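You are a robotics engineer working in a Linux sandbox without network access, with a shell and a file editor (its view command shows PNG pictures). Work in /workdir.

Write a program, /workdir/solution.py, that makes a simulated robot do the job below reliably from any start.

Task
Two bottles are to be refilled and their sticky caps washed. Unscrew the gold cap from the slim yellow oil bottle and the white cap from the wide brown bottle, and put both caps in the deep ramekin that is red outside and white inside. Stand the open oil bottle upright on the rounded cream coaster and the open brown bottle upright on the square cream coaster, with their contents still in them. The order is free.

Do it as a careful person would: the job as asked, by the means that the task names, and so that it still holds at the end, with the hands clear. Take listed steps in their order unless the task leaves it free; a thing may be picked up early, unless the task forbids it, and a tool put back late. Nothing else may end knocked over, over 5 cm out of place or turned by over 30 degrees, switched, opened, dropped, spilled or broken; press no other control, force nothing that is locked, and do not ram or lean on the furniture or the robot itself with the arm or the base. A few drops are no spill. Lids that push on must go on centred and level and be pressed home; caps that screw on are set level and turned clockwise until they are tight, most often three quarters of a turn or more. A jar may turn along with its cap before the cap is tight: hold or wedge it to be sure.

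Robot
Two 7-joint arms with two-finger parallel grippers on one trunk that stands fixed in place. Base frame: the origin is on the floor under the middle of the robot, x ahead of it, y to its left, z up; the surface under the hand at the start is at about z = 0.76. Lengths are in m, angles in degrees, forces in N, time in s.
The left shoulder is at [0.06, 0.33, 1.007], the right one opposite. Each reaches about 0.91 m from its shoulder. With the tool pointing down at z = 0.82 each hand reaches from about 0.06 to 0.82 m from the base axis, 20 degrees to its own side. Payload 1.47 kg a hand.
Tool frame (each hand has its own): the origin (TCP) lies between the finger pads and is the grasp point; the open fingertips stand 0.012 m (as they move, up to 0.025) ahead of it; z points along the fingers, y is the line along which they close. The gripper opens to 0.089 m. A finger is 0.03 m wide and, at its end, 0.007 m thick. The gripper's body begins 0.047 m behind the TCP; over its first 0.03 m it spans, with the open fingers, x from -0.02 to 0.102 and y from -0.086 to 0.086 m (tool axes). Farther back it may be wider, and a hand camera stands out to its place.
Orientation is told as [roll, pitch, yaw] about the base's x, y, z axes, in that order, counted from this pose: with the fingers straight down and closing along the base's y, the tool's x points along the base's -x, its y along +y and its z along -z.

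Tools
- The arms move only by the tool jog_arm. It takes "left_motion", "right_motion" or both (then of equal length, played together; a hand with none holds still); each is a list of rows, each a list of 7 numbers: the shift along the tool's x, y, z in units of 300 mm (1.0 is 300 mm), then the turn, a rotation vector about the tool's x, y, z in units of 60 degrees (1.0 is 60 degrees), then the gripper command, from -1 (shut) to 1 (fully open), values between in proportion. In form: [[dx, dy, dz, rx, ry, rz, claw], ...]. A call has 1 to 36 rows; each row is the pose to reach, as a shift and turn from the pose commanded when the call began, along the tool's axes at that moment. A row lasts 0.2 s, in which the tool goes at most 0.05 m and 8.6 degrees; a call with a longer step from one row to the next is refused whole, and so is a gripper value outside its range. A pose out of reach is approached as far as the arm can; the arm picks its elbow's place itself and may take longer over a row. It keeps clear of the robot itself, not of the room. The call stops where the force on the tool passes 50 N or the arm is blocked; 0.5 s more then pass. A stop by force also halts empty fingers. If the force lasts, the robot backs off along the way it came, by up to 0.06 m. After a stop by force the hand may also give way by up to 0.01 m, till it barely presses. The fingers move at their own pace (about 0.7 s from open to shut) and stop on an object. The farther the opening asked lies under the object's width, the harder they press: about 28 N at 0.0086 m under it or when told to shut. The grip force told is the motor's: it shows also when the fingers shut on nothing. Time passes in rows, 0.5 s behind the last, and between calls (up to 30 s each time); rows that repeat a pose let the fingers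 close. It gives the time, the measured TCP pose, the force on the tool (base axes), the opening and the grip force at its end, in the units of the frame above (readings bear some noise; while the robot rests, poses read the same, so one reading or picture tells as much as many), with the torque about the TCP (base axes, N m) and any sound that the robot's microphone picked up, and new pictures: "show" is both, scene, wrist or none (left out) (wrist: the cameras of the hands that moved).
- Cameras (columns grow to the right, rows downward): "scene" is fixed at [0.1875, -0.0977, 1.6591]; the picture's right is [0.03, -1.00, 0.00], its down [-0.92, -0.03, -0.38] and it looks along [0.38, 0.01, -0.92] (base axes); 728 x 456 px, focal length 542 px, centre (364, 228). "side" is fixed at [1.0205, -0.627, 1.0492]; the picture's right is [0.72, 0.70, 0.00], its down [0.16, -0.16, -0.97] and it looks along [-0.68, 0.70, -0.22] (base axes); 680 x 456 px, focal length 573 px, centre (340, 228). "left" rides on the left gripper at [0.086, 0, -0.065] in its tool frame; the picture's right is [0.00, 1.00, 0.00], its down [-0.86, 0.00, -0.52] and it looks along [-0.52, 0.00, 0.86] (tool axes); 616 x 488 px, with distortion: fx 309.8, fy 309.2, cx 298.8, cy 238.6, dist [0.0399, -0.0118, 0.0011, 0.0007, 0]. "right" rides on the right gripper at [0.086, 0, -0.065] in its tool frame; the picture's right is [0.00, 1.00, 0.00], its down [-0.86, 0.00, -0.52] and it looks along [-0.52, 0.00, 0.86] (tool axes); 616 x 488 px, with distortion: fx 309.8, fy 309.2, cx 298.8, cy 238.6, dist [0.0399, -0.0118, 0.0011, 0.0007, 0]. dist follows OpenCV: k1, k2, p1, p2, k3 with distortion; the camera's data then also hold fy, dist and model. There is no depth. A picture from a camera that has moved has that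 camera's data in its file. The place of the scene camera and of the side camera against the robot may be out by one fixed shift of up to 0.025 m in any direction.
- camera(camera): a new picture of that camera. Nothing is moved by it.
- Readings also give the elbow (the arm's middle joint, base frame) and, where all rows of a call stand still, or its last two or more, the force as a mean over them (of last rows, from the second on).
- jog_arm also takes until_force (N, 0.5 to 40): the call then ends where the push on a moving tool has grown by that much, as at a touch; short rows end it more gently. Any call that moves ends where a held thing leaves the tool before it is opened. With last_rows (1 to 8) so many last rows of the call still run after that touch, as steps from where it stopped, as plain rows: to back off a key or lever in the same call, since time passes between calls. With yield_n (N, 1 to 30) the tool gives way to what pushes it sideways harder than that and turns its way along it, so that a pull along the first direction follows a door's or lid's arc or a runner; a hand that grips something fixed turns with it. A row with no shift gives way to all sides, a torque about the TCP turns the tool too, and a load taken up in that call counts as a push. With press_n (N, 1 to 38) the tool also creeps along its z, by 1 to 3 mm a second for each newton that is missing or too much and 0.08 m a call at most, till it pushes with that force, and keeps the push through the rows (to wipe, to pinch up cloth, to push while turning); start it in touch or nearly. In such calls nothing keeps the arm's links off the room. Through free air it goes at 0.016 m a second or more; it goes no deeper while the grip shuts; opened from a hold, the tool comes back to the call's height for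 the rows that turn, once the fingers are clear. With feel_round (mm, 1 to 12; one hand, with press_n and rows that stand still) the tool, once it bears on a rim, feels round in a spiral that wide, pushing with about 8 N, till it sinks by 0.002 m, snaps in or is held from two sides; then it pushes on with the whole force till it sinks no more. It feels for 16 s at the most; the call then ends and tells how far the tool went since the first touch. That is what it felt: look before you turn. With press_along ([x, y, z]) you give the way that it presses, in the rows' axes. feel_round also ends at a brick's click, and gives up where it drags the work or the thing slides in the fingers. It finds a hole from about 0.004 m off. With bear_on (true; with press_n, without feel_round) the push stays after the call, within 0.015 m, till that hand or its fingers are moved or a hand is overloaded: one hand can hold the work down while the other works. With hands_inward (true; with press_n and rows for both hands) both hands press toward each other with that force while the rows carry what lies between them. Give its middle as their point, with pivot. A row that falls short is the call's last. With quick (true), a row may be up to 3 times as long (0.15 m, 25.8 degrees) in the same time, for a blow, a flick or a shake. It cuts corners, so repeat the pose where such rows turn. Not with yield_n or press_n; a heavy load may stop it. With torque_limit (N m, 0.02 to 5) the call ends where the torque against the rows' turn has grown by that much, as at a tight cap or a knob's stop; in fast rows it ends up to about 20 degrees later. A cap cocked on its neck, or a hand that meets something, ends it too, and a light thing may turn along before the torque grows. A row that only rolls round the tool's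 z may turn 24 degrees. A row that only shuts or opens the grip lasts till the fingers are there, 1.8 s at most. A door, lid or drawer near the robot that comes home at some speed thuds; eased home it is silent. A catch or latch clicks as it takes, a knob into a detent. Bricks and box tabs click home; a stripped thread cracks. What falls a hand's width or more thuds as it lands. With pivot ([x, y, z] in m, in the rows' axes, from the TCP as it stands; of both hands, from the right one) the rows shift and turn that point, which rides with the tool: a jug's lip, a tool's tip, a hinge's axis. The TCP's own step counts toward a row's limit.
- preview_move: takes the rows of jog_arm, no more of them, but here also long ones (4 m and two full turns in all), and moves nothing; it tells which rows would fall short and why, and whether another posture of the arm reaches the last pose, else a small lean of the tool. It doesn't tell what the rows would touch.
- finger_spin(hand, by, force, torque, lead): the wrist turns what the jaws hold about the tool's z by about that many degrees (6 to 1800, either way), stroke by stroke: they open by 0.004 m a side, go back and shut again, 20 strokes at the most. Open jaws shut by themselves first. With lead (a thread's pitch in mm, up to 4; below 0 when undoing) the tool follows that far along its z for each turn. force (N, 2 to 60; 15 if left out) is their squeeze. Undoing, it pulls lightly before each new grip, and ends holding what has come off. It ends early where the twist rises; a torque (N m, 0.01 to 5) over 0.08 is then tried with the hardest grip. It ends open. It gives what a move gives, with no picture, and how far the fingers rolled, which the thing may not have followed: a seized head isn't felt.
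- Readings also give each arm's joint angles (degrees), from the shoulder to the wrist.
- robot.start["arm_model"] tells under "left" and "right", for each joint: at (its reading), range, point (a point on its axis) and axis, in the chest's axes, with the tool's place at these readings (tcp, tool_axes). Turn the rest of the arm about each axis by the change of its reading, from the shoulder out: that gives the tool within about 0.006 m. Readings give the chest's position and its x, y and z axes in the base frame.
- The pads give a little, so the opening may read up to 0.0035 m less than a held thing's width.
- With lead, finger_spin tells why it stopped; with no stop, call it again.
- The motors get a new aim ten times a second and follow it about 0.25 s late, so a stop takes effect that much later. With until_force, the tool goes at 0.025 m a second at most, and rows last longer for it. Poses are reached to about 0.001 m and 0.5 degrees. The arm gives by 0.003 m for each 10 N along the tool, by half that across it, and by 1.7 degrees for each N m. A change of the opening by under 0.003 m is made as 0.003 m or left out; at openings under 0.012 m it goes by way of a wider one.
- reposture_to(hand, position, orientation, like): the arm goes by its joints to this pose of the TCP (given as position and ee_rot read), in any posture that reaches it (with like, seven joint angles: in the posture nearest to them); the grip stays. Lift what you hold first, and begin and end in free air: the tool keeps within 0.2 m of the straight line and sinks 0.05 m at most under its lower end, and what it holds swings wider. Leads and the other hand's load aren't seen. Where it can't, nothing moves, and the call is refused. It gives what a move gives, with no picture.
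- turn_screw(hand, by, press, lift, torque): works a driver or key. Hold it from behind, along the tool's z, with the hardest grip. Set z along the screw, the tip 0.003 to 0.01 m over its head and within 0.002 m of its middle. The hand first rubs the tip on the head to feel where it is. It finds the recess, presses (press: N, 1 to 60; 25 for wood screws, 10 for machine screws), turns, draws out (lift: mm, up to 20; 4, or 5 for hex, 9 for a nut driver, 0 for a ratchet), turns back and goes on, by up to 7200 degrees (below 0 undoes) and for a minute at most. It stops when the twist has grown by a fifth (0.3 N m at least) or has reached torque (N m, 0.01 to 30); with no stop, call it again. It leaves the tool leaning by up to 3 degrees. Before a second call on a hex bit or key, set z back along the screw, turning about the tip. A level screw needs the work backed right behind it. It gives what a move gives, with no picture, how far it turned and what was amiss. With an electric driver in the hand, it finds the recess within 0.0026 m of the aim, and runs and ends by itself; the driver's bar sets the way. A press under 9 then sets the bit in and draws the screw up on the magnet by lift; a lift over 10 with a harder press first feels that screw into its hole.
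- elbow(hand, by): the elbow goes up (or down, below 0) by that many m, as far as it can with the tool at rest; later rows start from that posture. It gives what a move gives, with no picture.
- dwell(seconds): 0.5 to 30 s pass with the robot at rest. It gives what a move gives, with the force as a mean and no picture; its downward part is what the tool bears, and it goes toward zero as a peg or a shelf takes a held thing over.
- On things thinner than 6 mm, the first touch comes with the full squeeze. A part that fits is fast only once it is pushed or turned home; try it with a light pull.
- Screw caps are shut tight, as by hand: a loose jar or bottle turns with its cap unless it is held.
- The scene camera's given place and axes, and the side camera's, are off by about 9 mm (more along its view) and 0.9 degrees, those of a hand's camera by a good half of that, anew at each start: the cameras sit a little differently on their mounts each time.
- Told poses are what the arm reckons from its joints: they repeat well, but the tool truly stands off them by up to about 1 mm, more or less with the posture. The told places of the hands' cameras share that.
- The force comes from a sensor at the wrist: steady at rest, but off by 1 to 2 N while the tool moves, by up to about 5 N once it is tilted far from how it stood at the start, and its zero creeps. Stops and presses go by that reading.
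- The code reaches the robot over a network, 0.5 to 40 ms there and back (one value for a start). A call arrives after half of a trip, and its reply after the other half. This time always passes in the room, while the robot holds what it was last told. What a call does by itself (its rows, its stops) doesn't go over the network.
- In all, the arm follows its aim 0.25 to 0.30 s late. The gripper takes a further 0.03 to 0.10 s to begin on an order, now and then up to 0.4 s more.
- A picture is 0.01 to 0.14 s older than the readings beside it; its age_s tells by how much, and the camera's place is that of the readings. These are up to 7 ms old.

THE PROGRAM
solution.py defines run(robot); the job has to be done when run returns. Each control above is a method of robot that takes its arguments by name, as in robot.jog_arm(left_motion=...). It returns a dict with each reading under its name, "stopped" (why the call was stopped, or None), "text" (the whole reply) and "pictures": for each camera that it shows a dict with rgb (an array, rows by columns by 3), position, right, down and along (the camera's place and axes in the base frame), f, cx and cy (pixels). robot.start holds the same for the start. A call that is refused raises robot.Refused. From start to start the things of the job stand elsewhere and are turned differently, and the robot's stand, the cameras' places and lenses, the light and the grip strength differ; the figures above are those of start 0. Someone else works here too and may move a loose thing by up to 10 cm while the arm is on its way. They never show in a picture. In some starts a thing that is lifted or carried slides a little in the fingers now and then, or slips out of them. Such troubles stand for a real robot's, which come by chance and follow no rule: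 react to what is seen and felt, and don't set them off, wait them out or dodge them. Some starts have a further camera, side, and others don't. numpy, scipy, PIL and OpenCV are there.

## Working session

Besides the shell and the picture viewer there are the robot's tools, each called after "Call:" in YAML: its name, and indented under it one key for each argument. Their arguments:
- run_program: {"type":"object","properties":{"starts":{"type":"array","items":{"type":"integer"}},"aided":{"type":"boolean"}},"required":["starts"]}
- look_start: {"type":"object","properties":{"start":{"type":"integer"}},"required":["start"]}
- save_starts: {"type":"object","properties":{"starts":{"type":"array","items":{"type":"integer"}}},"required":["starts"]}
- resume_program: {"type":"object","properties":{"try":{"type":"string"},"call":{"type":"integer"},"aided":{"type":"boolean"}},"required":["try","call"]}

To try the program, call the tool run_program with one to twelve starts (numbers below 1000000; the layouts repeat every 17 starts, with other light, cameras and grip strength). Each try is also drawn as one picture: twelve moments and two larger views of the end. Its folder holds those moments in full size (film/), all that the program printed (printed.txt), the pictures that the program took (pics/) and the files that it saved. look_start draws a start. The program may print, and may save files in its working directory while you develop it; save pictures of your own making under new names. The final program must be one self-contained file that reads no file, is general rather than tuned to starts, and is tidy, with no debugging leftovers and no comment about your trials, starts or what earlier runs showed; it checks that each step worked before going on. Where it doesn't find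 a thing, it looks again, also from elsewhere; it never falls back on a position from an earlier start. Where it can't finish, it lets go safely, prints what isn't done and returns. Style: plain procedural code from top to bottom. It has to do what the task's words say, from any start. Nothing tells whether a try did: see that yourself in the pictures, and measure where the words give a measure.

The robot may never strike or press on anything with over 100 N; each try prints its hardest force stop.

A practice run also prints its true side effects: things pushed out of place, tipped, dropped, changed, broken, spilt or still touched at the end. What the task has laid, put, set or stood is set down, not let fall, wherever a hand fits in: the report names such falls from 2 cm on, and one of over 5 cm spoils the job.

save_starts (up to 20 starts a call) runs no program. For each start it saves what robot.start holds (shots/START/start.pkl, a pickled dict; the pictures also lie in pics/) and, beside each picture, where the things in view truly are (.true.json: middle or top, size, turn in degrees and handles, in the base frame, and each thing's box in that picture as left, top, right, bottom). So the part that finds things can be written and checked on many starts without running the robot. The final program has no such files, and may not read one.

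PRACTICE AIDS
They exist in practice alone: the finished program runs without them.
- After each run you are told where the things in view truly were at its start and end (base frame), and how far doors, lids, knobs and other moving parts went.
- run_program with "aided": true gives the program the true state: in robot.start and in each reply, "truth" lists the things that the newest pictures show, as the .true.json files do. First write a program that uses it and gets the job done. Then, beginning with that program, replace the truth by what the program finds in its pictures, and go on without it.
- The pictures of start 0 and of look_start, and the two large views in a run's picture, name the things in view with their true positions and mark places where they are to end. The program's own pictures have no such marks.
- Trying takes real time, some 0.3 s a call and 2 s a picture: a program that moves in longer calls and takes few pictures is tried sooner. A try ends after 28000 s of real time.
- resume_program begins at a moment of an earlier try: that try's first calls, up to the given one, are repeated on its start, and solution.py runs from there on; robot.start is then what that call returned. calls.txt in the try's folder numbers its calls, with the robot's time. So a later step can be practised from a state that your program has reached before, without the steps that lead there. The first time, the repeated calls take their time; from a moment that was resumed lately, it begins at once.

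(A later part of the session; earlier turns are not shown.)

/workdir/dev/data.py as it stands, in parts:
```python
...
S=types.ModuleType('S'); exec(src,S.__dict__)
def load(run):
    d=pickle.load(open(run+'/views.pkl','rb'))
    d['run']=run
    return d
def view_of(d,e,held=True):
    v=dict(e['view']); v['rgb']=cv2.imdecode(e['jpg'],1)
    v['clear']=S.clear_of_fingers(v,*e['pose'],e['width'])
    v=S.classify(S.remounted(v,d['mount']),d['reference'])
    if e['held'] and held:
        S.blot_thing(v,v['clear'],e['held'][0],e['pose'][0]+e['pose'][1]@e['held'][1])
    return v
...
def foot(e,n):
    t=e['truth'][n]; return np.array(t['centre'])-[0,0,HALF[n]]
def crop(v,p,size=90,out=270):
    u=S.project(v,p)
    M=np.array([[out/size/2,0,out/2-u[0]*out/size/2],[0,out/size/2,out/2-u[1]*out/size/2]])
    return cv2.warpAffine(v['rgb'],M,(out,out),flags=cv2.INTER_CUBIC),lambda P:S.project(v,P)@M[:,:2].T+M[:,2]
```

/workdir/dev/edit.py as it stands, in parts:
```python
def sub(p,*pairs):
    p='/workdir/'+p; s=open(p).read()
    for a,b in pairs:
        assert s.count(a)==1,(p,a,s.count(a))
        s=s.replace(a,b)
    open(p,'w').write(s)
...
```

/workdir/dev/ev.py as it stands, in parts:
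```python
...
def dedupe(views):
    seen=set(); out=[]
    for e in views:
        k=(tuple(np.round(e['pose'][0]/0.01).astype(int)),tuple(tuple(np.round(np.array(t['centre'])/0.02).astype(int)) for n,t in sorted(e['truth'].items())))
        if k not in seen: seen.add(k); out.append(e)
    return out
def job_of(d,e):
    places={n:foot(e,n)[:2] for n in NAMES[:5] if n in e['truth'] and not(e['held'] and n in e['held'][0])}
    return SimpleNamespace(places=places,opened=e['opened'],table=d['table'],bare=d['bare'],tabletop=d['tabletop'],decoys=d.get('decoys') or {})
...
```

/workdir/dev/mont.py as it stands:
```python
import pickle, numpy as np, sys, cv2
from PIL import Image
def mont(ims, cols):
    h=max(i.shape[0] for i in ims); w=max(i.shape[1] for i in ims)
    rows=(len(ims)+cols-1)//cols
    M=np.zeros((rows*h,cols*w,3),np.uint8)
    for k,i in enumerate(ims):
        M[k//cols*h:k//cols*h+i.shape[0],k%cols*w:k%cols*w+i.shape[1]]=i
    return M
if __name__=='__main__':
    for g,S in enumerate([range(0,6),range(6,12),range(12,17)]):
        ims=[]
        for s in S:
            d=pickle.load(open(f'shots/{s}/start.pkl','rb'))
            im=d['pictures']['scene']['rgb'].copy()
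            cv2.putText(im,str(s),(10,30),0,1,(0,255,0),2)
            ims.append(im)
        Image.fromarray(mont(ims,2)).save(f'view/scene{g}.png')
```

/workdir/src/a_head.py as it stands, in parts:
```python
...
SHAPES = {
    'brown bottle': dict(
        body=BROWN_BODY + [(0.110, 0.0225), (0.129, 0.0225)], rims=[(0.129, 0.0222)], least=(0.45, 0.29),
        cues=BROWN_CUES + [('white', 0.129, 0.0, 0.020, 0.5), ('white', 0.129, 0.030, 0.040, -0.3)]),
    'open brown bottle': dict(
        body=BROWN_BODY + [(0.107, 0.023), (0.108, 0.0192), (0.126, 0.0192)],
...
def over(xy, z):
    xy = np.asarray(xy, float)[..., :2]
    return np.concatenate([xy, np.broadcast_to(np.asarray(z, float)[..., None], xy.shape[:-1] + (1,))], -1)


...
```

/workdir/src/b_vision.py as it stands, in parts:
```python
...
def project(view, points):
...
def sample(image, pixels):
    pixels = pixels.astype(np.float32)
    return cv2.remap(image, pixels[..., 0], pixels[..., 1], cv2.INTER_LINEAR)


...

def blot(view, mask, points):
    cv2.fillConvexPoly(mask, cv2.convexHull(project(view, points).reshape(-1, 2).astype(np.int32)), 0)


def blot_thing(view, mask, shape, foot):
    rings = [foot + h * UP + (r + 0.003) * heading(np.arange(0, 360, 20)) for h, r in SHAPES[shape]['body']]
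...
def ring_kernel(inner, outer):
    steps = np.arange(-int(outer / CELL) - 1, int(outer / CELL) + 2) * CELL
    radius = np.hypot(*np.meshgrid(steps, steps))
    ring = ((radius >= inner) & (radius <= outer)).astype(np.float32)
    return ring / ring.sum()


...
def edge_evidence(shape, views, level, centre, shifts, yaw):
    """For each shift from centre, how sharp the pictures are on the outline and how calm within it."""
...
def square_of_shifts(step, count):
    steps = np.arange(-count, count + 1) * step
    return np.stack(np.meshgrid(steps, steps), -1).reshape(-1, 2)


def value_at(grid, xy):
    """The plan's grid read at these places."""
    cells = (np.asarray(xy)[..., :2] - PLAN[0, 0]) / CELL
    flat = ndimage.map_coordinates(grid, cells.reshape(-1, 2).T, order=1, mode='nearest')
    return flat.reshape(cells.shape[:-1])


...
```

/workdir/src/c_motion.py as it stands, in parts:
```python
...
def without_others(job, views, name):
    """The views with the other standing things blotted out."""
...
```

```bash
cd /workdir && cat src/d_job.py
```

```text
# ---------------------------------------------------------------- carrying

def grasp_place(xy, top, axes, width, depth):
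    """The tool point at which the fingers reach this deep past the top of a thing this wide."""
    return over(xy, top - depth / 2) + axes[:, 2] * (depth / 2 - fingertip(width))


def let_go(job, gap):
    """Open the right hand by this gap beyond the width of what it grips."""
    job.held = None
    set_fingers(job, 'right', opening_of(job, 'right') + gap)


def pick_up(job, name, least_lean=0.0):
    """Grip a bottle or a loose cap by its top, where the last look finds it.  True if the hand has it."""
    shape = shape_of(job, name)
    width, height = top_width(shape), size_of(shape)[1]
    for _ in range(4):
        xy = job.places[name]
        foot = over(xy, level_of(job, name, xy))
        lean = max(least_lean, lean_for(job, foot + (height + 0.07) * UP))
        depth = BOTTLE_GRIP if name in COASTERS else CAP_GRIP
        place = grasp_place(xy, foot[2] + height, overhand(outward(job, xy), lean), width, depth)
        roll = 0 if name in COASTERS else roomiest_roll(job, name, place, lean, width + 0.028)
        axes = overhand(outward(job, xy), lean, roll)
        hover(job, place - 0.065 * axes[:, 2], lean, roll, opening=width + 0.028)
        if not find(job, name, [take_view(job)], xy):
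            locate(job, name)
        elif distance(job.places[name], xy) < 0.008:
            break
    else:
        return False
    if move(job, 'right', place + over(job.places[name] - xy, 0.0), axes, step=0.008, until_force=4):
        set_fingers(job, 'right', 0)
        if grips(job, 'right', width) if name in COASTERS else opening_of(job, 'right') > EMPTY_GRIP:
            job.held, job.foot_in_hand, job.tilt = name, axes.T @ (foot - place), (lean, roll)
            del job.places[name]
            return True
        set_fingers(job, 'right', width + 0.028)
    rise(job, job.table + CROSSING)
    return False


def bring(job, xy, z, **options):
    """Move the foot of the held thing to this point, upright.  False if the move was cut short."""
    axes = overhand(outward(job, xy), *job.tilt)
    return move(job, 'right', over(xy, z) - axes @ job.foot_in_hand, axes, **options)


def carry_to(job, goal):
    """Take the held thing low over the table to above the goal.  False if it leaves the fingers."""
    name, start = job.held, held_foot(job)
    bend, height = route(job, name, start[:2], goal)
    z = max(job.table + height + BOTTLE_GRIP + 0.001, start[2])
    for xy, step in ((start, 0.008), (bend, 0.018), (goal, 0.018)):
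        arrived = bring(job, xy, z, step=step, twist=5)
        if not job.held:
            return False
        if not arrived:
            raise Trouble(f"the way of the {name} is blocked: {job.now['stopped'] or 'too far'}")
    return True


def lookout(job, coaster):
    """A spot beside the coaster from which the camera sees it past the held bottle."""
    heights = widened(terrain(job, job.held), size_of(job.held)[0] + 0.012)
    angles, reaches = (grid.ravel() for grid in np.meshgrid(np.arange(-60, 61, 15), (0.07, 0.09, 0.11)))
    spots = coaster - reaches[:, None] * heading(outward(job, coaster) + angles)[:, :2]
    costs = (8 * np.maximum(value_at(heights, spots), COASTER_HEIGHT) + distance(spots, held_foot(job))
             + 0.002 * np.abs(angles) + 2 * np.abs(reaches - 0.09)
             + 5 * np.maximum(0.24 - distance(spots, shoulder(job, 'right')), 0))
    return spots[np.argmin(costs)]


def carry_to_coaster(job):
    """Take the held bottle to above its coaster.  False if the coaster is not seen there or the bottle is lost."""
    coaster = COASTERS[job.held]
    for _ in range(3):
        expected = job.places[coaster]
        if not carry_to(job, lookout(job, expected)) or not find(job, coaster, [take_view(job)], expected):
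            return False
        if distance(job.places[coaster], expected) > 0.02:
            continue
        expected = job.places[coaster]
        if not carry_to(job, expected):
            return False
        if not find(job, coaster, [take_view(job)], expected) or distance(job.places[coaster], expected) < 0.012:
            job.places[coaster] = expected
            return True
    return False


def set_down(job):
    """Lower the held thing until it touches, let go of it and draw back."""
    name, foot = job.held, held_foot(job)
    level = level_of(job, name, foot)
    if foot[2] > level + 0.03:
        bring(job, foot, level + 0.025, step=0.01, until_force=4)
    if job.held:
        bring(job, foot, level - 0.014, step=0.002, until_force=2.5)
    job.places[name] = foot[:2]
    if job.held:
        let_go(job, 0.012)
    rise(job, job.table + CROSSING + 0.02)


def set_aside(job):
    """Stand the held thing on a free spot near by, with room for the hand."""
    spots = free_spots(job, job.held)
    reach = distance(spots, shoulder(job, 'right'))
    costs = (distance(spots, held_foot(job)) - 4 * np.minimum(room_at(job, job.held, spots), 0.08)
             + (reach > 0.55) + (reach < 0.25))
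    if carry_to(job, spots[np.argmin(costs)]):
        set_down(job)


def move_bottle(job, name, goal):
    """Carry a bottle to a spot, or to its coaster if that is the goal, and stand it there."""
    coaster = COASTERS[name]
    onto_coaster = distance(goal, job.places[coaster]) < 0.001
    beyond = over(goal, job.table + 0.17) + 0.04 * onto_coaster * heading(outward(job, goal))
    if not pick_up(job, name, lean_for(job, beyond)):
        return
    if carry_to_coaster(job) if onto_coaster else carry_to(job, goal):
        set_down(job)
    elif job.held:
        set_aside(job)
        locate(job, coaster)
    else:
        set_fingers(job, 'right', top_width(name) + 0.028)
        rise(job, job.table + CROSSING + 0.02)


# ---------------------------------------------------------------- unscrewing

def stand_by(job, xy, side, h):
    """Put the right hand beside the spot, looking at it and leaving the left hand room."""
    rise(job, job.table + CROSSING + 0.01)
    travel(job, 'right', over(xy, job.table + h) + 0.13 * heading(side), overhand(side))


def open_side(job, xy, azimuth):
    """The side of the bottle, away from the left arm, on which the right hand is over the most open table."""
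    spots = {side: over(xy, job.table + 0.2) + 0.13 * heading(side) for side in range(-140, 21, 20)}
    sides = [side for side, spot in spots.items() if abs(side - azimuth) <= 100 and lean_for(job, spot) == 0
             and distance(spot, shoulder(job, 'right')) > 0.25 and outward(job, spot) - side < 150]
    inside = gap_to(~job.bare) - gap_to(job.bare)
    return max(sides, key=lambda side: value_at(inside, spots[side]), default=WATCH_SIDE)


def withdraw_left(job):
    xy, azimuth = job.left_at
    entry, above, _, _ = hold_poses(job, xy, azimuth)
    stand_by(job, xy, open_side(job, xy, azimuth) if job.held else WATCH_SIDE, CROSSING + 0.01)
    if distance(measured(job, 'left')[0], above) < 0.05:
        set_fingers(job, 'left', FULL_OPEN)
        travel(job, 'left', above, step=0.02)
        travel(job, 'left', entry)
    reposture(job, 'left', LEFT_REST, underhand(25, 0), LEFT_REST_POSTURE)
    job.left_at = None


def steady(job, name, azimuth, posture):
    """Take hold of the standing bottle with the left hand.  True if it has it."""
    xy, ramekin = job.places[name], job.places['ramekin']
    entry, above, hold, axes = hold_poses(job, xy, azimuth)
    stand_by(job, xy, WATCH_SIDE, CROSSING + 0.04)
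    job.left_at = xy, azimuth
    job.holds_tried.append(job.left_at)
    reposture(job, 'left', entry, axes, posture)
    travel(job, 'left', above, axes, opening=FULL_OPEN)
    view = take_view(job)
    find(job, 'ramekin', [view], ramekin)
    if not find(job, name, [view], xy) or distance(job.places[name], xy) > ON_SPOT:
        return False
    if distance(job.places['ramekin'], ramekin) > ON_SPOT or not move(job, 'left', hold, step=0.01, until_force=5):
        return False
    set_fingers(job, 'left', 0)
    return grips(job, 'left', 2 * size_of(name)[0])


def unscrew(job, name, azimuth):
    """Turn the cap of the steadied bottle anticlockwise, stroke by stroke, until a light pull lifts it."""
    cap, xy = CAPS[name], job.places[name]
    width = top_width(cap)
    first, last = overhand(azimuth - STROKE), overhand(azimuth + STROKE)
    top = level_of(job, name, xy) + size_of(name)[1]
    place = grasp_place(xy, top, first, width, CAP_GRIP)
    travel(job, 'right', place + 0.075 * UP, overhand(azimuth), opening=width + 0.02)
    travel(job, 'right', place + 0.045 * UP, first)
    if find(job, name, [take_view(job)], xy, within=0.015):
        place = grasp_place(job.places[name], top, first, width, CAP_GRIP)
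    if not move(job, 'right', place, step=0.006, opening=width + 0.012, until_force=4):
        return
    slack, highest = load(job), place[2] + 0.004
    for _ in range(12):
        set_fingers(job, 'right', 0)
        if grips(job, 'right', top_width('open ' + name)):
            job.places[cap] = xy
            job.opened.add(name)
            break
        place = over(place, min(place[2] + THREAD_LEAD * 2 * STROKE / 360, highest))
        if not grips(job, 'right', width) or not move(job, 'right', place, last):
            break
        move(job, 'right', place + 0.005 * UP, step=0.003)
        if load(job) - slack < 1.5 and move(job, 'right', place + 0.025 * UP, step=0.003, until_force=4):
            if grips(job, 'right', width) and grips(job, 'left', 2 * size_of(name)[0]):
                job.held, job.tilt = cap, (0.0, 0.0)
                job.foot_in_hand = (fingertip(width) - CAP_GRIP + size_of(cap)[1]) * UP
                job.opened.add(name)
                return
        if grips(job, 'right', width):
            move(job, 'right', place, last, step=0.003)
        set_fingers(job, 'right', width + 0.012)
        if job.aim['right'][0][2] > place[2] + 0.002 and not move(job, 'right', place, step=0.003, until_force=4):
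            break
        travel(job, 'right', place, first, twist=20)
    set_fingers(job, 'right', width + 0.012)


def open_bottle(job, name):
    """Stand the bottle where both hands can work on it and take its cap off."""
    station = None
    for _ in range(7):
        xy = locate(job, name)
        if station is None or distance(xy, station) > ON_SPOT:
            station, (azimuth, posture) = plan_station(job, name)
        if distance(xy, station) > ON_SPOT:
            move_bottle(job, name, station)
            continue
        if steady(job, name, azimuth, posture):
            unscrew(job, name, azimuth)
        withdraw_left(job)
        if name in job.opened:
            job.holds_tried.clear()
            return
        station = None
    raise Trouble(f'the {CAPS[name]} does not come off')


# ---------------------------------------------------------------- the ramekin

def lies_in_ramekin(job, cap):
    foot = over(locate(job, 'ramekin'), job.table)
    return any(shows_cap_in_ramekin(without_others(job, [view], 'ramekin')[0], cap, foot)
               for view in look_around(job, 'ramekin'))


def release_in_ramekin(job, slack):
    """Let go of the cap and rise out of the ramekin with nothing hanging on the fingers."""
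    width = opening_of(job, 'right')
    for _ in range(3):
        depth = job.aim['right'][0]
        let_go(job, 0.004)
        rise(job, depth[2] + 0.006, step=0.003)
        if load(job) - slack > 1.0:
            set_fingers(job, 'right', width - 0.005)
            set_fingers(job, 'right', width + 0.003)
        rise(job, depth[2] + 0.03, step=0.004)
        set_fingers(job, 'right', 0)
        if opening_of(job, 'right') < EMPTY_GRIP:
            break
        move(job, 'right', depth, step=0.003, until_force=3)


def put_in_ramekin(job):
    """Set the held cap down in the middle of the ramekin, on the floor or on the cap that lies there."""
    width, top = opening_of(job, 'right'), job.table + FINGERS_IN_RAMEKIN + CAP_GRIP
    for _ in range(4):
        xy = job.places['ramekin']
        lean = lean_for(job, over(xy, job.table + 0.08))
        lowest = grasp_place(xy, top, overhand(outward(job, xy), lean), width, CAP_GRIP)
        roll = roomiest_roll(job, 'ramekin', lowest, lean, width)
        axes = overhand(outward(job, xy), lean, roll)
        hover(job, over(lowest - 0.03 * axes[:, 0], job.table + 0.16), lean, roll)
        if job.held and not find(job, 'ramekin', [take_view(job)], xy):
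            locate(job, 'ramekin')
        elif job.held and distance(job.places['ramekin'], xy) < 0.015:
            lowest = lowest + over(job.places['ramekin'] - xy, 0.0)
            travel(job, 'right', lowest + 0.045 * UP, axes, step=0.025)
            slack = load(job)
            if job.held:
                move(job, 'right', lowest, step=0.004, until_force=3)
            if job.held and shows_rim(take_view(job), over(job.places['ramekin'], job.table)):
                release_in_ramekin(job, slack)
            rise(job, job.table + CROSSING)
        if not job.held:
            return
    raise Trouble('the ramekin does not stay in one place')


def cap_to_ramekin(job, cap):
    """See that the cap ends in the ramekin, fetching it from the table if it has got away."""
    for _ in range(5):
        if job.held:
            put_in_ramekin(job)
        if lies_in_ramekin(job, cap):
            job.places.pop(cap, None)
            return
        job.places.setdefault(cap, job.places['ramekin'])
        locate(job, cap)
        pick_up(job, cap)
    raise Trouble(f'the {cap} does not get into the ramekin')


# ---------------------------------------------------------------- the job

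def on_coaster(job, name):
    return distance(locate(job, name), job.places[COASTERS[name]]) < ON_SPOT


def bottle_to_coaster(job, name):
    for _ in range(5):
        if on_coaster(job, name):
            return
        if distance(job.places[name], job.places[COASTERS[name]]) > 0.06:
            locate(job, COASTERS[name])
        move_bottle(job, name, job.places[COASTERS[name]])
    raise Trouble(f'the {name} does not get onto its coaster')


def let_go_safely(job):
    """After a failure: free both hands, putting down whatever the right one carries."""
    if not job.held:
        set_fingers(job, 'right', min(opening_of(job, 'right') + 0.012, FULL_OPEN))
    if job.left_at:
        withdraw_left(job)
    if job.held:
        set_aside(job)
    rise(job, job.table + CROSSING + 0.05)
    straighten_right(job)


def left_undone(job, name):
    """What a fresh look shows to be still missing for this bottle."""
    if name not in job.opened:
        return [f'the {name} is still shut']
    undone = []
    try:
        if not lies_in_ramekin(job, CAPS[name]):
            undone.append(f'the {CAPS[name]} is not in the ramekin')
        if not on_coaster(job, name):
            undone.append(f'the {name} is not on the {COASTERS[name]}')
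    except Trouble as trouble:
        undone.append(str(trouble))
    return undone


def run(robot):
    start = robot.start
    job = SimpleNamespace(robot=robot, now=start, arms=start['arm_model'], chest=np.array(start['chest position']),
                          table=ROUGH_TABLE, claw={'left': 1.0, 'right': 1.0}, places={}, opened=set(),
                          held=None, left_at=None, holds_tried=[])
    job.aim = {hand: measured(job, hand) for hand in ('left', 'right')}
    undone = {name: [f'the {name} and its cap are not known to be in their places'] for name in COASTERS}
    try:
        survey(job)
        for _ in range(3):
            for name in [name for name in COASTERS if undone[name]]:
                try:
                    if name not in job.opened:
                        open_bottle(job, name)
                    cap_to_ramekin(job, CAPS[name])
                    bottle_to_coaster(job, name)
                except (Trouble, robot.Refused) as trouble:
                    print('Trouble:', trouble)
                    let_go_safely(job)
            views = survey_views(job, take_view)
            for coaster in COASTERS.values():
                find(job, coaster, views)
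            undone = {name: left_undone(job, name) for name in COASTERS}
            if not any(undone.values()):
                break
        hover(job, np.array([0.4, -0.25, job.table + 0.33]))
    except (Trouble, robot.Refused) as trouble:
        print('Giving up:', trouble)
    for item in sum(undone.values(), []):
        print('Not done:', item)
```

```bash
cd /workdir && cat build.sh dev/hooks.py dev/data.py dev/edit.py dev/L.sh dev/raw.py dev/show.py dev/rim.py dev/brief.py; ls runs | tail -30; du -sh runs; df -h . | tail -1
```

```text
#!/bin/bash
cd /workdir
if [ "$1" = final ]; then cat src/*.py > solution.py; else cat src/*.py dev/hooks.py > solution.py; fi
python3 -m py_compile solution.py && wc -l solution.py


# ======== development hooks (never part of the final program) ========
import pickle as _pk, time as _tm, traceback as _tb
_SKIP=set(); _LOG=open('log.txt','w'); _TR={}; _N=[0]; _J=[None]
_KEEP={'oil bottle':'oil bottle','vitamin bottle':'brown bottle','ramekin':'ramekin','round clay coaster':'round coaster','square clay coaster':'square coaster'}
def _log(*a): print(*a,file=_LOG,flush=True)
def _truth(r):
    for t in r.get('truth',[]) or []:
        n=_KEEP.get(t['name'])
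        if t['name']=='lid': n='white cap' if max(t['size'])>0.035 else 'gold cap'
        if n:
            old=_TR.get(n); _TR[n]=t
            if old and _J[0] is not None and n not in(_J[0].held,CAPS.get(_J[0].held)) and np.linalg.norm(np.subtract(old['centre'],t['centre']))>0.008 and n not in _SKIP: _log('      MOVED',n,old['centre'],'->',t['centre'],'tilt',t['tilt'])
            if old and (np.linalg.norm(np.subtract(old['centre'],t['centre']))>0.0025 or abs(old['tilt']-t['tilt'])>1): _log('      TRUTH',n,old['centre'],'->',t['centre'],'tilt',t['tilt'])
class _Spy:
    def __init__(s,r): s._r=r; s.start=r.start; s.Refused=r.Refused; _truth(r.start)
    def __getattr__(s,n):
        f=getattr(s._r,n)
        def g(**k):
            _N[0]+=1
            r=f(**k); h='left' if 'left_motion' in k or k.get('hand')=='left' else 'right'
            if 'clock' in r:
                _log('  #%d t=%.1f %s %s'%(_N[0],r['clock'],n,h),r[h+'_position'],r[h+'_ee_rot'],'w',r[h+'_width'],r[h+'_gripper_force'],'F',r[h+'_ft_force'],'Tz',r[h+'_wrist_torque'][2],'q',[int(a) for a in r[h+'_joint angles']],
                  {a:b for a,b in k.items() if 'motion' not in a and n=='jog_arm'} or '',('STOP '+r['stopped'][:110]) if r['stopped'] else '',
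                  {a:b for a,b in r.items() if not a.startswith(('left_','right_','chest','stopped')) and 'joints allow' not in a and a not in('text','truth','pictures','clock')} or '')
            else: _log('  #%d %s'%(_N[0],n),k.get('camera',''))
            _truth(r); return r
        return g
def _fmt(x):
    if isinstance(x,np.ndarray): return str(np.round(x,4).tolist()) if x.size<8 else '..'
    if isinstance(x,(tuple,list)): return '('+', '.join(_fmt(a) for a in x)+')' if len(x)<8 else '..'
    if isinstance(x,(dict,SimpleNamespace)): return '.'
    if isinstance(x,(float,np.floating)): return '%.4g'%x
    return str(x)
def _wrap(name):
    f=globals().get(name)
    if not f: return
    def g(*a,**k):
        if a and isinstance(a[0],SimpleNamespace): _J[0]=a[0]
        if name not in('find','candidates','route','calibrate'): _log('>',name,*[_fmt(x) for x in a[1:]])
        if name=='unscrew': _SKIP.add(CAPS[a[1]])
        r=f(*a,**k)
        _SKIP.clear() if name=='unscrew' else 0
        if name=='find':
            t=_TR.get(a[1]); e='' if not(r and t) else 'err %s'%np.round(1000*(a[0].places[a[1]]-t['centre'][:2]),1)
            _log('    find',a[1],len(a[2]),r,_fmt(a[0].places.get(a[1])),e)
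        elif name=='candidates': _log('    cand',a[1],' | '.join('%.2f %.2f %s'%(c[0],c[1],np.round(c[2],3)) for c in r))
        elif name=='route': _log('    route',_fmt(a[2]),_fmt(r),_fmt(a[3]))
        else: _log('<',name,_fmt(r))
        return r
    globals()[name]=g
for _n in 'survey calibrate find candidates route plan_station locate pick_up carry_to carry_to_coaster set_down set_aside move_bottle steady unscrew open_bottle put_in_ramekin release_in_ramekin cap_to_ramekin bottle_to_coaster lies_in_ramekin roomiest_roll left_undone let_go_safely stand_up open_side shows_rim'.split(): _wrap(_n)
_raw=raw_view; _VIEWS=[]
def raw_view(job):
    v=_raw(job)
    _VIEWS.append(dict(n=_N[0],view={k:(x if k not in('rgb','clear') else None) for k,x in v.items()},jpg=cv2.imencode('.png',v['rgb'])[1],pose=measured(job,'right'),width=opening_of(job,'right'),truth=dict(_TR),held=job.held and (shape_of(job,job.held),job.foot_in_hand),opened=set(job.opened),places=dict(job.places)))
    return v
_run=run
def run(robot):
    t=_tm.time()
    try: _run(_Spy(robot))
    except Exception: _log(_tb.format_exc()); print(_tb.format_exc()[-700:])
    j=_J[0]
    _pk.dump(dict(views=_VIEWS,**{k:getattr(j,k,None) for k in('mount','table','reference','bare','tabletop','places','arms','chest')}),open('views.pkl','wb'))
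    _log('real time',_tm.time()-t,'cpu',_tm.process_time())
import pickle,glob,sys,numpy as np,cv2,types
src=''.join(open(f).read() for f in sorted(glob.glob('/workdir/src/*.py')))
S=types.ModuleType('S'); exec(src,S.__dict__)
def load(run):
    d=pickle.load(open(run+'/views.pkl','rb'))
    d['run']=run
    return d
def view_of(d,e,held=True):
    v=dict(e['view']); v['rgb']=cv2.imdecode(e['jpg'],1)
    v['clear']=S.clear_of_fingers(v,*e['pose'],e['width'])
    v=S.classify(S.remounted(v,d['mount']),d['reference'])
    if e['held'] and held:
        S.blot_thing(v,v['clear'],e['held'][0],e['pose'][0]+e['pose'][1]@e['held'][1])
    return v
HALF={'brown bottle':0.063,'oil bottle':0.0563,'ramekin':0.023,'white cap':0.0095,'gold cap':0.008,'square coaster':0.004,'round coaster':0.004}
def foot(e,n):
    t=e['truth'][n]; return np.array(t['centre'])-[0,0,HALF[n]]
def crop(v,p,size=90,out=270):
    u=S.project(v,p)
    M=np.array([[out/size/2,0,out/2-u[0]*out/size/2],[0,out/size/2,out/2-u[1]*out/size/2]])
    return cv2.warpAffine(v['rgb'],M,(out,out),flags=cv2.INTER_CUBIC),lambda P:S.project(v,P)@M[:,:2].T+M[:,2]
def sub(p,*pairs):
    p='/workdir/'+p; s=open(p).read()
    for a,b in pairs:
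        assert s.count(a)==1,(p,a,s.count(a))
        s=s.replace(a,b)
    open(p,'w').write(s)
def between(p,start,end,new):
    p='/workdir/'+p; s=open(p).read(); a=s.index(start); b=s.index(end,a) if end else len(s)
    open(p,'w').write(s[:a]+new+s[b:])
H,V,M,J='src/a_head.py','src/b_vision.py','src/c_motion.py','src/d_job.py'
L () 
{ 
    awk -v a=$2 -v b=$3 '/^  #/{n=substr($1,2)+0} n>=a&&n<=b' runs/$1*/log.txt | grep -v cand | sed -e 's/ q \[[^]]*\]//' -e 's/jog_arm //' -e 's/ Tz [^ ]*//' | cut -c1-170
}
LQ () 
{ 
    awk -v a=$2 -v b=$3 '/^  #/{n=substr($1,2)+0} n>=a&&n<=b' runs/$1*/log.txt | grep -v 'cand\|TRUTH' | sed -e 's/jog_arm //' -e 's/ Tz [^ ]*//' -e 's/ F \[[^]]*\]//' | cut -c1-190
}
"""raw.py run_start:n ... -> view/a.png raw views with the clear mask dimmed"""
import sys; sys.path.insert(0,'dev')
from data import *
from mont import mont
from PIL import Image
ims=[]; D={}; args=sys.argv[1:]
for a in args:
    r,n=a.split(':'); r=glob.glob('runs/'+r.replace('_','*start'))[0]
    d=D.get(r) or D.setdefault(r,load(r)); e=min(d['views'],key=lambda e:abs(e['n']-int(n)))
    v=view_of(d,e)
    im=(v['rgb']*(0.6+0.4*v['clear'][...,None])).astype(np.uint8)
    cv2.putText(im,a.split(':')[0]+':%d'%e['n'],(5,22),0,.7,(0,255,0),2)
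    ims.append(cv2.resize(im,None,fx=.62,fy=.62,interpolation=cv2.INTER_AREA) if len(args)>4 else im)
Image.fromarray(mont(ims,4 if len(ims)>6 else 3 if len(ims)>4 else 2)).save('view/a.png')
"""show.py [name=]run_start:n[w] ... -> view/a.png with candidates' outlines and truth (blue cross)"""
import sys; sys.path.insert(0,'dev')
from data import *
from ev import job_of,NAMES
from mont import mont
from PIL import Image
ims=[]; D={}
args=[a for a in sys.argv[1:] if ':' in a]
for a in sys.argv[1:]:
    if ':' not in a: name=[n for n in NAMES if n.startswith(a)][0]; continue
    r,n=a.rstrip('w').split(':'); r=glob.glob('runs/'+r.replace('_','*start'))[0]
    d=D.get(r) or D.setdefault(r,load(r)); e=[e for e in d['views'] if e['n']==int(n)][0]
    v=view_of(d,e); job=job_of(d,e); f=foot(e,name); shape=S.shape_of(job,name)
    C=sorted(S.candidates(job,name,[v],None if a.endswith('w') else f[:2],0.14),key=lambda c:-c[0]-2*c[1])
    clear=(S.without_others(job,[v],name)[0] if 'cap' in name or 'coaster' in name else v)['clear']
    im=(v['rgb']*(0.55+0.45*clear[...,None])).astype(np.uint8)
    for k,c in enumerate(C[:2]):
        ft=S.over(c[2],S.level_of(job,name,c[2]))
        for q in S.project(v,ft+S.outline(shape,v['position']-ft,0)[0])[::2]: cv2.circle(im,tuple(int(round(a)) for a in q),1,(0,255,0) if k==0 else (255,0,255),-1)
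        cv2.putText(im,'%.2f %.2f e%.0f'%(c[0],c[1],1000*S.distance(c[2],f)),(5,45+22*k),0,.7,(0,255,0),2)
    cv2.drawMarker(im,tuple(int(x) for x in S.project(v,f)),(0,0,255),0,14,2)
    cv2.putText(im,name[:5]+' '+a,(5,22),0,.7,(0,255,0),2)
    ims.append(cv2.resize(im,None,fx=.62,fy=.62,interpolation=cv2.INTER_AREA) if len(args)>4 else im)
Image.fromarray(mont(ims,4 if len(ims)>6 else 3 if len(ims)>4 else 2)).save('view/a.png')
import sys; sys.path.insert(0,'dev')
from data import *
def frac(view,foot):
    rings = foot + S.RAMEKIN_HEIGHT * S.UP + np.linspace(0.040, 0.049, 19)[:, None, None] * S.heading(np.arange(0, 360, 5))
    pixels = S.project(view, rings)
    seen = S.sample(view['clear'], pixels).min(0) > 0.5
    return '%d/%d'%((S.sample(view['colours']['red'], pixels).max(0) > 0.5)[seen].sum(), seen.sum())
for r in sorted(sum((glob.glob('runs/%s*'%p) for p in sys.argv[1].split(',')),[])):
    d=load(r); out=[]
    for e in d['views']:
        if not e['held'] or 'cap' not in e['held'][0]: continue
        f=foot(e,'ramekin'); f[2]=d['table']
        if np.linalg.norm(f[:2]-e['pose'][0][:2])<0.025 and e['pose'][0][2]<0.88:
            v=view_of(d,e); out.append(frac(v,f)+'('+' '.join(frac(v,f+0.02*S.heading(a)) for a in(0,90,180))+')')
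    print(r,*out[:2])
import sys,glob,re
for pre in sys.argv[1:]:
    for d in sorted(glob.glob('runs/%s*'%pre)):
        out=[]; last=''
        for l in open(d+'/log.txt'):
            l=l.rstrip()
            if l.startswith('  #'): last=l.split()[0]
            if l.startswith('>'):
                w=l.split()
                if w[1] in('move_bottle','steady','unscrew','put_in_ramekin','set_aside','let_go_safely','stand_up'): out.append(w[1][:6]+last)
                if w[1]=='pick_up' and 'cap' in l: out.append('PICKCAP'+last)
            elif l.startswith('<'):
                w=l.split()
                if 'False' in l or (w[1]=='roomiest_roll' and w[2]!='0') or (w[1]=='left_undone' and w[2]!='()'): out.append('['+l[2:80]+last+']')
            elif 'find' in l[:10]:
                m=re.search(r'err \[ *(\S+) +(\S+) *\]',l)
                if 'False' in l: out.append('no:'+l.split()[1][:5]+last)
                elif m and max(abs(float(m.group(1))),abs(float(m.group(2))))>3.5: out.append('ERR:'+l.split()[1][:5]+last+'(%s,%s)'%m.groups())
            elif 'STOP' in l and 'as much as was asked' not in l: out.append('\n   '+last+' '+l[l.index('STOP'):]+'\n')
            elif 'MOVED' in l: out.append('\n   '+last+' '+l.strip()+'\n')
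            elif not l.startswith(' ') and not l.startswith('real'): out.append('\n'+l[:200])
        print('==',d,' '.join(out))
002_start0
003_start0
004_start0
005_start17
005_start18
005_start19
005_start20
006_start0
007_start0
008_start0
008_start1
008_start2
008_start3
009_start0
010_start10
010_start11
010_start4
010_start5
010_start6
010_start7
010_start8
010_start9
011_start10
011_start12
011_start13
011_start14
011_start15
011_start16
3.1G	runs
/dev/vda        252G  4.6G   77G   6% /
```

```bash
cd /workdir && . dev/L.sh; LQ 011_start15 195 225 | cut -c1-260
```

```text
  #195 camera right
    find oil bottle 1 True [0.4392, -0.1994] err [-1.8  0.6]
< locate [0.4392, -0.1994]
> locate round coaster
  #196 t=333.6 right [0.3637, -0.2487, 0.9534] [0.0, 0.6, -165.3] w 0.0 23.1 q [-113, 43, 136, 145, -30, 70, 27]   
  #197 camera right
    find round coaster 1 True [0.3654, -0.2491] err [-0.6  0.9]
< locate [0.3654, -0.2491]
> move_bottle oil bottle [0.3654, -0.2491]
> pick_up oil bottle 0
  #198 t=336.1 right [0.4399, -0.1988, 0.9459] [0.5, 0.1, -161.3] w 0.0465 0.0 q [-98, 22, 122, 132, -22, 62, 18]   
  #199 camera right
    find oil bottle 1 True [0.4404, -0.1994] err [-0.6  0.6]
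  #200 t=339.7 right [0.441, -0.1998, 0.8809] [0.4, 0.1, -161.3] w 0.0465 0.0 q [-91, 15, 112, 138, -19, 49, 15] {'until_force': 4}  
  #201 t=341.2 right [0.441, -0.1996, 0.8812] [0.4, 0.1, -161.3] w 0.018 27.7 q [-91, 15, 112, 138, -19, 49, 15]   
< pick_up True
> carry_to_coaster
> carry_to [0.3202, -0.3269]
    route [0.4415, -0.2003] ([0.3808, -0.2636], 0.008) [0.3202, -0.3269]
  #202 t=342.7 right [0.4419, -0.2, 0.9065] [0.5, 0.2, -161.3] w 0.018 27.9 q [-95, 18, 116, 135, -21, 54, 16]   
  #203 t=344.2 right [0.3808, -0.2633, 0.9052] [0.3, 0.1, -168.6] w 0.018 27.5 q [-114, 37, 129, 148, -32, 61, 27]   
  #204 t=345.8 right [0.3197, -0.3259, 0.9055] [0.1, 0.3, -179.4] w 0.018 28.0 q [-132, 54, 136, 159, -36, 70, 32]   
< carry_to True
  #205 camera right
    find round coaster 1 False [0.3654, -0.2491] 
< carry_to_coaster False
> set_aside
> carry_to [0.52, -0.3]
    route [0.3203, -0.3261] ([0.4202, -0.3131], 0.008) [0.52, -0.3]
  #206 t=347.0 right [0.3202, -0.3258, 0.9057] [0.0, 0.3, -179.3] w 0.018 27.8 q [-132, 54, 136, 159, -36, 70, 32]   
  #207 t=348.8 right [0.4203, -0.3131, 0.9058] [0.1, 0.3, -177.7] w 0.018 28.0 q [-114, 33, 120, 143, -33, 59, 27]   
  #208 t=350.5 right [0.5201, -0.2997, 0.9069] [0.1, 0.1, -176.7] w 0.018 28.1 q [-75, 15, 82, 124, -19, 55, 15]   
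< carry_to True
> set_down
  #209 t=354.0 right [0.5204, -0.2997, 0.8813] [0.1, 0.1, -176.2] w 0.018 27.5 q [-69, 18, 76, 125, -22, 52, 17] {'until_force': 2.5} STOP stopped in row 15 (right hand): the force on the to
  #210 t=355.4 right [0.5204, -0.2998, 0.8813] [0.1, 0.1, -176.2] w 0.0297 0.0 q [-69, 18, 76, 125, -22, 52, 17]   
  #211 t=356.7 right [0.5206, -0.2998, 0.9696] [0.1, 0.2, -176.2] w 0.0297 0.1 q [-90, 13, 99, 118, -14, 64, 11]   
< set_down None
< set_aside None
> locate round coaster
  #212 t=358.3 right [0.3638, -0.2494, 0.9547] [0.1, 0.6, -165.6] w 0.0297 0.1 q [-114, 43, 137, 145, -29, 70, 27]   
  #213 camera right
    find round coaster 1 True [0.3651, -0.2491] err [-0.9  0.9]
< locate [0.3651, -0.2491]
< move_bottle None
> locate oil bottle
  #214 t=360.8 right [0.4916, -0.3023, 0.9541] [0.0, 0.1, -176.4] w 0.0297 0.1 q [-100, 19, 110, 125, -20, 63, 16]   
  #215 camera right
    find oil bottle 1 True [0.5186, -0.2986] err [-1.4  1.4]
< locate [0.5186, -0.2986]
> locate round coaster
  #216 t=362.6 right [0.3637, -0.2495, 0.9538] [-0.1, 0.5, -165.5] w 0.0297 0.0 q [-114, 43, 137, 145, -29, 70, 27]   
  #217 camera right
    find round coaster 1 True [0.3651, -0.2488] err [-0.9  1.2]
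< locate [0.3651, -0.2488]
> move_bottle oil bottle [0.3651, -0.2488]
> pick_up oil bottle 0
  #218 t=366.3 right [0.519, -0.299, 0.9472] [0.0, 0.0, -176.2] w 0.0456 0.1 q [-87, 10, 94, 120, -12, 60, 9]   
  #219 camera right
    find oil bottle 1 True [0.5189, -0.2986] err [-1.1  1.4]
  #220 t=370.1 right [0.5184, -0.2986, 0.8815] [0.0, 0.0, -176.2] w 0.0456 0.1 q [-68, 15, 74, 126, -19, 51, 14] {'until_force': 4}  
  #221 t=371.6 right [0.5189, -0.2984, 0.8815] [0.0, 0.0, -176.2] w 0.018 28.2 q [-67, 15, 74, 126, -19, 51, 14]   
< pick_up True
> carry_to_coaster
> carry_to [0.32, -0.3267]
    route [0.5189, -0.2984] ([0.4194, -0.3125], 0.008) [0.32, -0.3267]
  #222 t=373.1 right [0.5191, -0.2984, 0.9061] [0.0, -0.1, -176.2] w 0.018 27.8 q [-73, 12, 79, 124, -14, 54, 11]   
  #223 t=374.8 right [0.4198, -0.3118, 0.9062] [0.0, 0.0, -177.3] w 0.018 28.1 q [-117, 30, 123, 143, -29, 58, 24]   
  #224 t=376.6 right [0.3192, -0.326, 0.9056] [0.2, 0.1, -179.5] w 0.018 28.3 q [-134, 52, 138, 159, -34, 68, 30]   
< carry_to True
  #225 camera right
    find round coaster 1 False [0.3651, -0.2488] 
< carry_to_coaster False
> set_aside
> carry_to [0.5, -0.3]
    route [0.3194, -0.3264] ([0.4097, -0.3132], 0.008) [0.5, -0.3]
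```

```bash
cd /workdir && cat dev/ev.py dev/evs.py && cat > dev/t1.py <<'E'
import sys; sys.path.insert(0,'dev')
from data import *
from ev import job_of
from mont import mont
from PIL import Image
d=load('runs/011_start15'); e=[e for e in d['views'] if e['n']==205][0]
v=view_of(d,e); job=job_of(d,e); f=foot(e,'round coaster')
print(f,d['table'],d['reference'],e['places'],e['held'])
vv=S.without_others(job,[v],'round coaster')[0]
for colour,h,inner,outer,factor in S.SHAPES['round coaster']['cues']:
    px=S.project(vv,S.over(S.PLAN,d['table']+h)); clear=S.sample(vv['clear'],px); k=S.ring_kernel(inner,outer)
    share=cv2.filter2D(clear,-1,k); sc=cv2.filter2D(clear*S.sample(vv['colours'][colour],px),-1,k)/(share+.02)
    print(colour,S.value_at(share,f),S.value_at(sc,f))
u=S.project(v,f+[0,0,.008]).astype(int); print(u, v['tones'][u[1],u[0]], v['rgb'][u[1],u[0]])
ims=[v['rgb'],(np.dstack([vv['colours']['plain']*vv['clear'],vv['colours']['white'],1-vv['clear']])*255).astype(np.uint8)]
Image.fromarray(mont(ims,2)).save('view/a.png')
E
python3 dev/t1.py
```

```text
"""Score true and false candidates of every shape in recorded views -> dev/ev.pkl"""
import sys; sys.path.insert(0,'dev')
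from data import *
from multiprocessing import Pool
from types import SimpleNamespace
NAMES=['ramekin','brown bottle','oil bottle','square coaster','round coaster','white cap','gold cap']
def dedupe(views):
    seen=set(); out=[]
    for e in views:
        k=(tuple(np.round(e['pose'][0]/0.01).astype(int)),tuple(tuple(np.round(np.array(t['centre'])/0.02).astype(int)) for n,t in sorted(e['truth'].items())))
        if k not in seen: seen.add(k); out.append(e)
    return out
def job_of(d,e):
    places={n:foot(e,n)[:2] for n in NAMES[:5] if n in e['truth'] and not(e['held'] and n in e['held'][0])}
    return SimpleNamespace(places=places,opened=e['opened'],table=d['table'],bare=d['bare'],tabletop=d['tabletop'],decoys=d.get('decoys') or {})
def work(arg):
    r,names=arg
    cv2.setNumThreads(1)
    d=load(r); rows=[]
    for k,e in enumerate(dedupe(d['views'])):
        v=None; job=job_of(d,e)
        for n in names:
            if n not in e['truth'] or (e['held'] and n in e['held'][0]): continue
            f=foot(e,n); cap='cap' in n
            off=np.linalg.norm(f[:2]-e['pose'][0][:2]); near=off<0.12
            loose=cap and f[2]<0.766 and np.linalg.norm(f[:2]-foot(e,'ramekin')[:2])>0.04
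            wide=k%(6 if 'coaster' in n else 3)==0
            if not wide and not(near and (loose or not cap)): continue
            if 'coaster' in n and not wide and k%2: continue
            v=v or view_of(d,e)
            covered='coaster' in n and any(np.linalg.norm(foot(e,b)[:2]-f[:2])<0.04 for b in S.COASTERS)
            C=S.candidates(job,n,[v],None if wide else f[:2],0.14)
            err=[np.linalg.norm(c[2]-f[:2]) if (not cap or loose) else 1 for c in C]
            u=S.project(v,f+[0,0,2*HALF[n]]); vis=30<u[0]<580 and 30<u[1]<450 and S.sample(v['clear'],u[None,None])[0,0]>.5
            rows.append(dict(run=r,n=e['n'],shape=S.shape_of(job,n),near=near and vis,C=C,err=err,covered=covered,held=bool(e['held']),h=e['pose'][0][2]-0.76,true=f,loose=loose,off=off))
    return rows
if __name__=='__main__':
    runs=sorted(sum((glob.glob('runs/%s*'%p) for p in sys.argv[1].split(',')),[]))
    names=[n for n in NAMES if len(sys.argv)<3 or any(k in n for k in sys.argv[2].split(','))]
    with Pool(2) as p: rows=sum(p.map(work,[(r,names) for r in runs],1),[])
    pickle.dump(rows,open('dev/ev.pkl','wb'))
import pickle,numpy as np
rows=pickle.load(open('dev/ev.pkl','rb'))
P=lambda a,q:np.round(np.percentile(a,q),2) if len(a) else None
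I=lambda r:'%s_%s:%d'%(r['run'][5:8],r['run'].split('start')[1],r['n'])
for shape in sorted({r['shape'] for r in rows}):
    R=[r for r in rows if r['shape']==shape]
    T=[(c[0],c[1],e*1000,r) for r in R for c,e in zip(r['C'],r['err']) if e<0.008 and r['near'] and not r['covered']]
    F=[(c[0],c[1],e*1000,r) for r in R for c,e in zip(r['C'],r['err']) if e>0.008]
    miss=[I(r) for r in R if r['near'] and not r['covered'] and ('cap' not in shape or r['loose']) and min(r['err'],default=1)>0.008]
    q=[0,5,20,50]
    print(shape,len(T),'col',P([t[0] for t in T],q),'edge',P([t[1] for t in T],q),'err',P([t[2] for t in T],[50,90,100]),'miss',len(miss),*miss[:6])
    front=[f for f in F if not any(g[0]>f[0] and g[1]>f[1] for g in F)]
    print('    false front',*['%s %.2f/%.2f e%d,'%(I(f[3]),f[0],f[1],f[2]) for f in sorted(front,key=lambda f:-f[0])[:9]])
[ 0.366 -0.25   0.76 ] 0.7595489634032057 [160. 142. 106.] {'ramekin': array([ 0.644, -0.042]), 'square coaster': array([ 0.8072, -0.2557]), 'round coaster': array([ 0.3654, -0.2491]), 'brown bottle': array([ 0.8072, -0.2551])} ('open oil bottle', array([0.   , 0.   , 0.122]))
plain 0.0 0.0
plain 0.0 0.0
[184 125] [ 0.46239242 -0.12220854  0.2944408 ] [240 227 198]
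```

View /workdir/view/a.png

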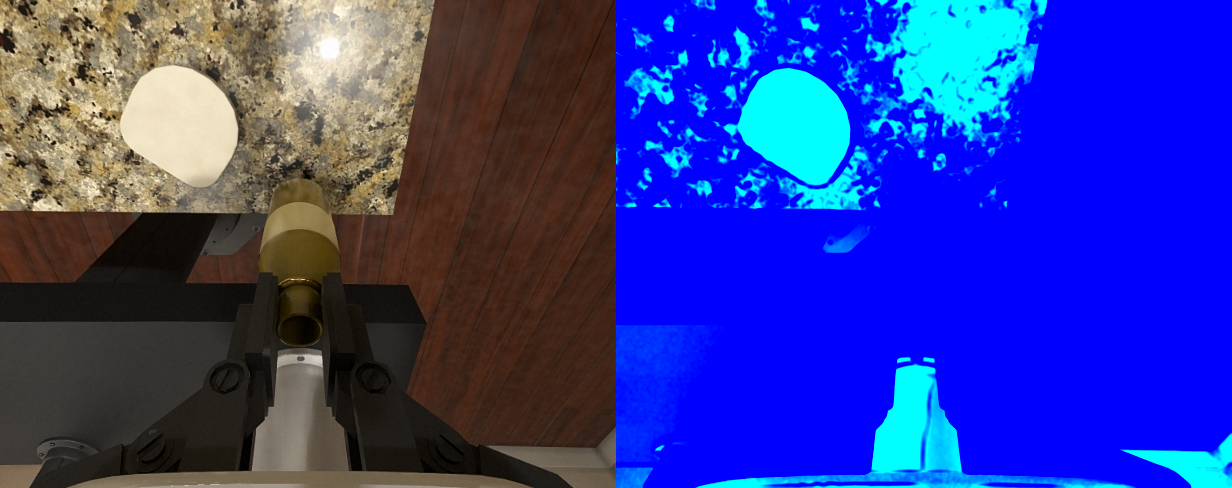

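```bash
cd /workdir && python3 - <<'E'
import sys; sys.path.insert(0,'dev')
from data import *
d=load('runs/011_start15'); e=[e for e in d['views'] if e['n']==205][0]
v=view_of(d,e)
for n in('ramekin','brown bottle'):
    f=foot(e,n); print(n,(f-v['position'])@v['along'],(f+[0,0,.1]-v['position'])@v['along'])
from edit import *
sub(H,("""def blot(view, mask, points):
    cv2.fillConvexPoly(mask, cv2.convexHull(project(view, points).reshape(-1, 2).astype(np.int32)), 0)
""","""def blot(view, mask, points):
    \"\"\"Clear the mask where the hull of these points shows, unless it lies beside or behind the camera.\"\"\"
    if ((points - view['position']) @ view['along']).min() > 0.02:
        cv2.fillConvexPoly(mask, cv2.convexHull(project(view, points).reshape(-1, 2).astype(np.int32)), 0)
""")) if 'def blot(view' in open(H).read() else sub(V,("""def blot(view, mask, points):
    cv2.fillConvexPoly(mask, cv2.convexHull(project(view, points).reshape(-1, 2).astype(np.int32)), 0)
""","""def blot(view, mask, points):
    \"\"\"Clear the mask where the hull of these points shows, unless it lies beside or behind the camera.\"\"\"
    if ((points - view['position']) @ view['along']).min() > 0.02:
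        cv2.fillConvexPoly(mask, cv2.convexHull(project(view, points).reshape(-1, 2).astype(np.int32)), 0)
"""))
E
python3 dev/t1.py
```

```text
ramekin 0.06421781012993905 -0.02143325301759713
brown bottle -0.025280297330907402 -0.11093136047844358
[ 0.366 -0.25   0.76 ] 0.7595489634032057 [160. 142. 106.] {'ramekin': array([ 0.644, -0.042]), 'square coaster': array([ 0.8072, -0.2557]), 'round coaster': array([ 0.3654, -0.2491]), 'brown bottle': array([ 0.8072, -0.2551])} ('open oil bottle', array([0.   , 0.   , 0.122]))
plain 1.0 0.98000413
plain 1.0 0.0027693848
[184 125] [ 0.46239242 -0.12220854  0.2944408 ] [240 227 198]
```

```bash
cd /workdir && cat > dev/inram.py <<'E'
import sys; sys.path.insert(0,'dev')
from data import *
from ev import job_of,dedupe
from mont import mont
from PIL import Image
rows=[]
for r in sorted(sum((glob.glob('runs/%s*'%p) for p in sys.argv[1].split(',')),[])):
    d=load(r)
    for e in dedupe(d['views']):
        if 'ramekin' not in e['truth'] or e['held']: continue
        f=foot(e,'ramekin'); f[2]=d['table']
        off=np.linalg.norm(f[:2]-e['pose'][0][:2])
        if off>0.13: continue
        v=view_of(d,e); job=job_of(d,e)
        v=S.without_others(job,[v],'ramekin')[0]
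        inside={c:(c in e['truth'] and np.linalg.norm(foot(e,c)[:2]-f[:2])<0.04 and foot(e,c)[2]<0.81) for c in('white cap','gold cap')}
        shifts=S.square_of_shifts(0.001,34); reach=np.linalg.norm(shifts,axis=1)
        mouth=S.project(v,f+S.over(shifts[reach<0.034],S.RAMEKIN_HEIGHT))
        clear=S.sample(v['clear'],mouth[None])[0]
        if clear.mean()<0.8: continue
        t=S.sample(v['tones'],mouth[None])[0]; blue=t[:,2]/2; red=t[:,1]/2
        w=S.edge_evidence('white cap',[v],f[2]+S.RAMEKIN_FLOOR,f[:2],shifts[reach<0.0145],0).max()
        rows.append(dict(id=r[5:8]+'_'+r.split('start')[1]+':%d'%e['n'],off=off,h=e['pose'][0][2]-.76,w=w,g=(S.sample(v['colours']['gold']*v['clear'],mouth[None])).mean(),
            b=np.median(blue)-np.percentile(blue,3),b2=np.median(blue)-np.percentile(blue,1),**inside,im=crop(v,f+[0,0,.04],70,150)[0]))
pickle.dump(rows,open('dev/inram.pkl','wb'))
for close in(True,False):
  for W in(0,1):
    for G in(0,1):
        R=[r for r in rows if r['white cap']==W and r['gold cap']==G and (r['off']<0.04 and r['h']<0.215)==close]
        if R: print('close',close,'white',W,'gold',G,len(R),*[(k,np.round(np.percentile([r[k] for r in R],[0,10,50,90,100]),2).tolist()) for k in('w','g','b','b2')],sep=' ')
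E
python3 dev/inram.py 008,009,010,011
```

```text
Traceback (most recent call last):
  File "/workdir/dev/inram.py", line 8, in <module>
    d=load(r)
  File "/workdir/dev/data.py", line 5, in load
    d=pickle.load(open(run+'/views.pkl','rb'))
                  ~~~~^^^^^^^^^^^^^^^^^^^^^^^
FileNotFoundError: [Errno 2] No such file or directory: 'runs/009_start0/views.pkl'
```

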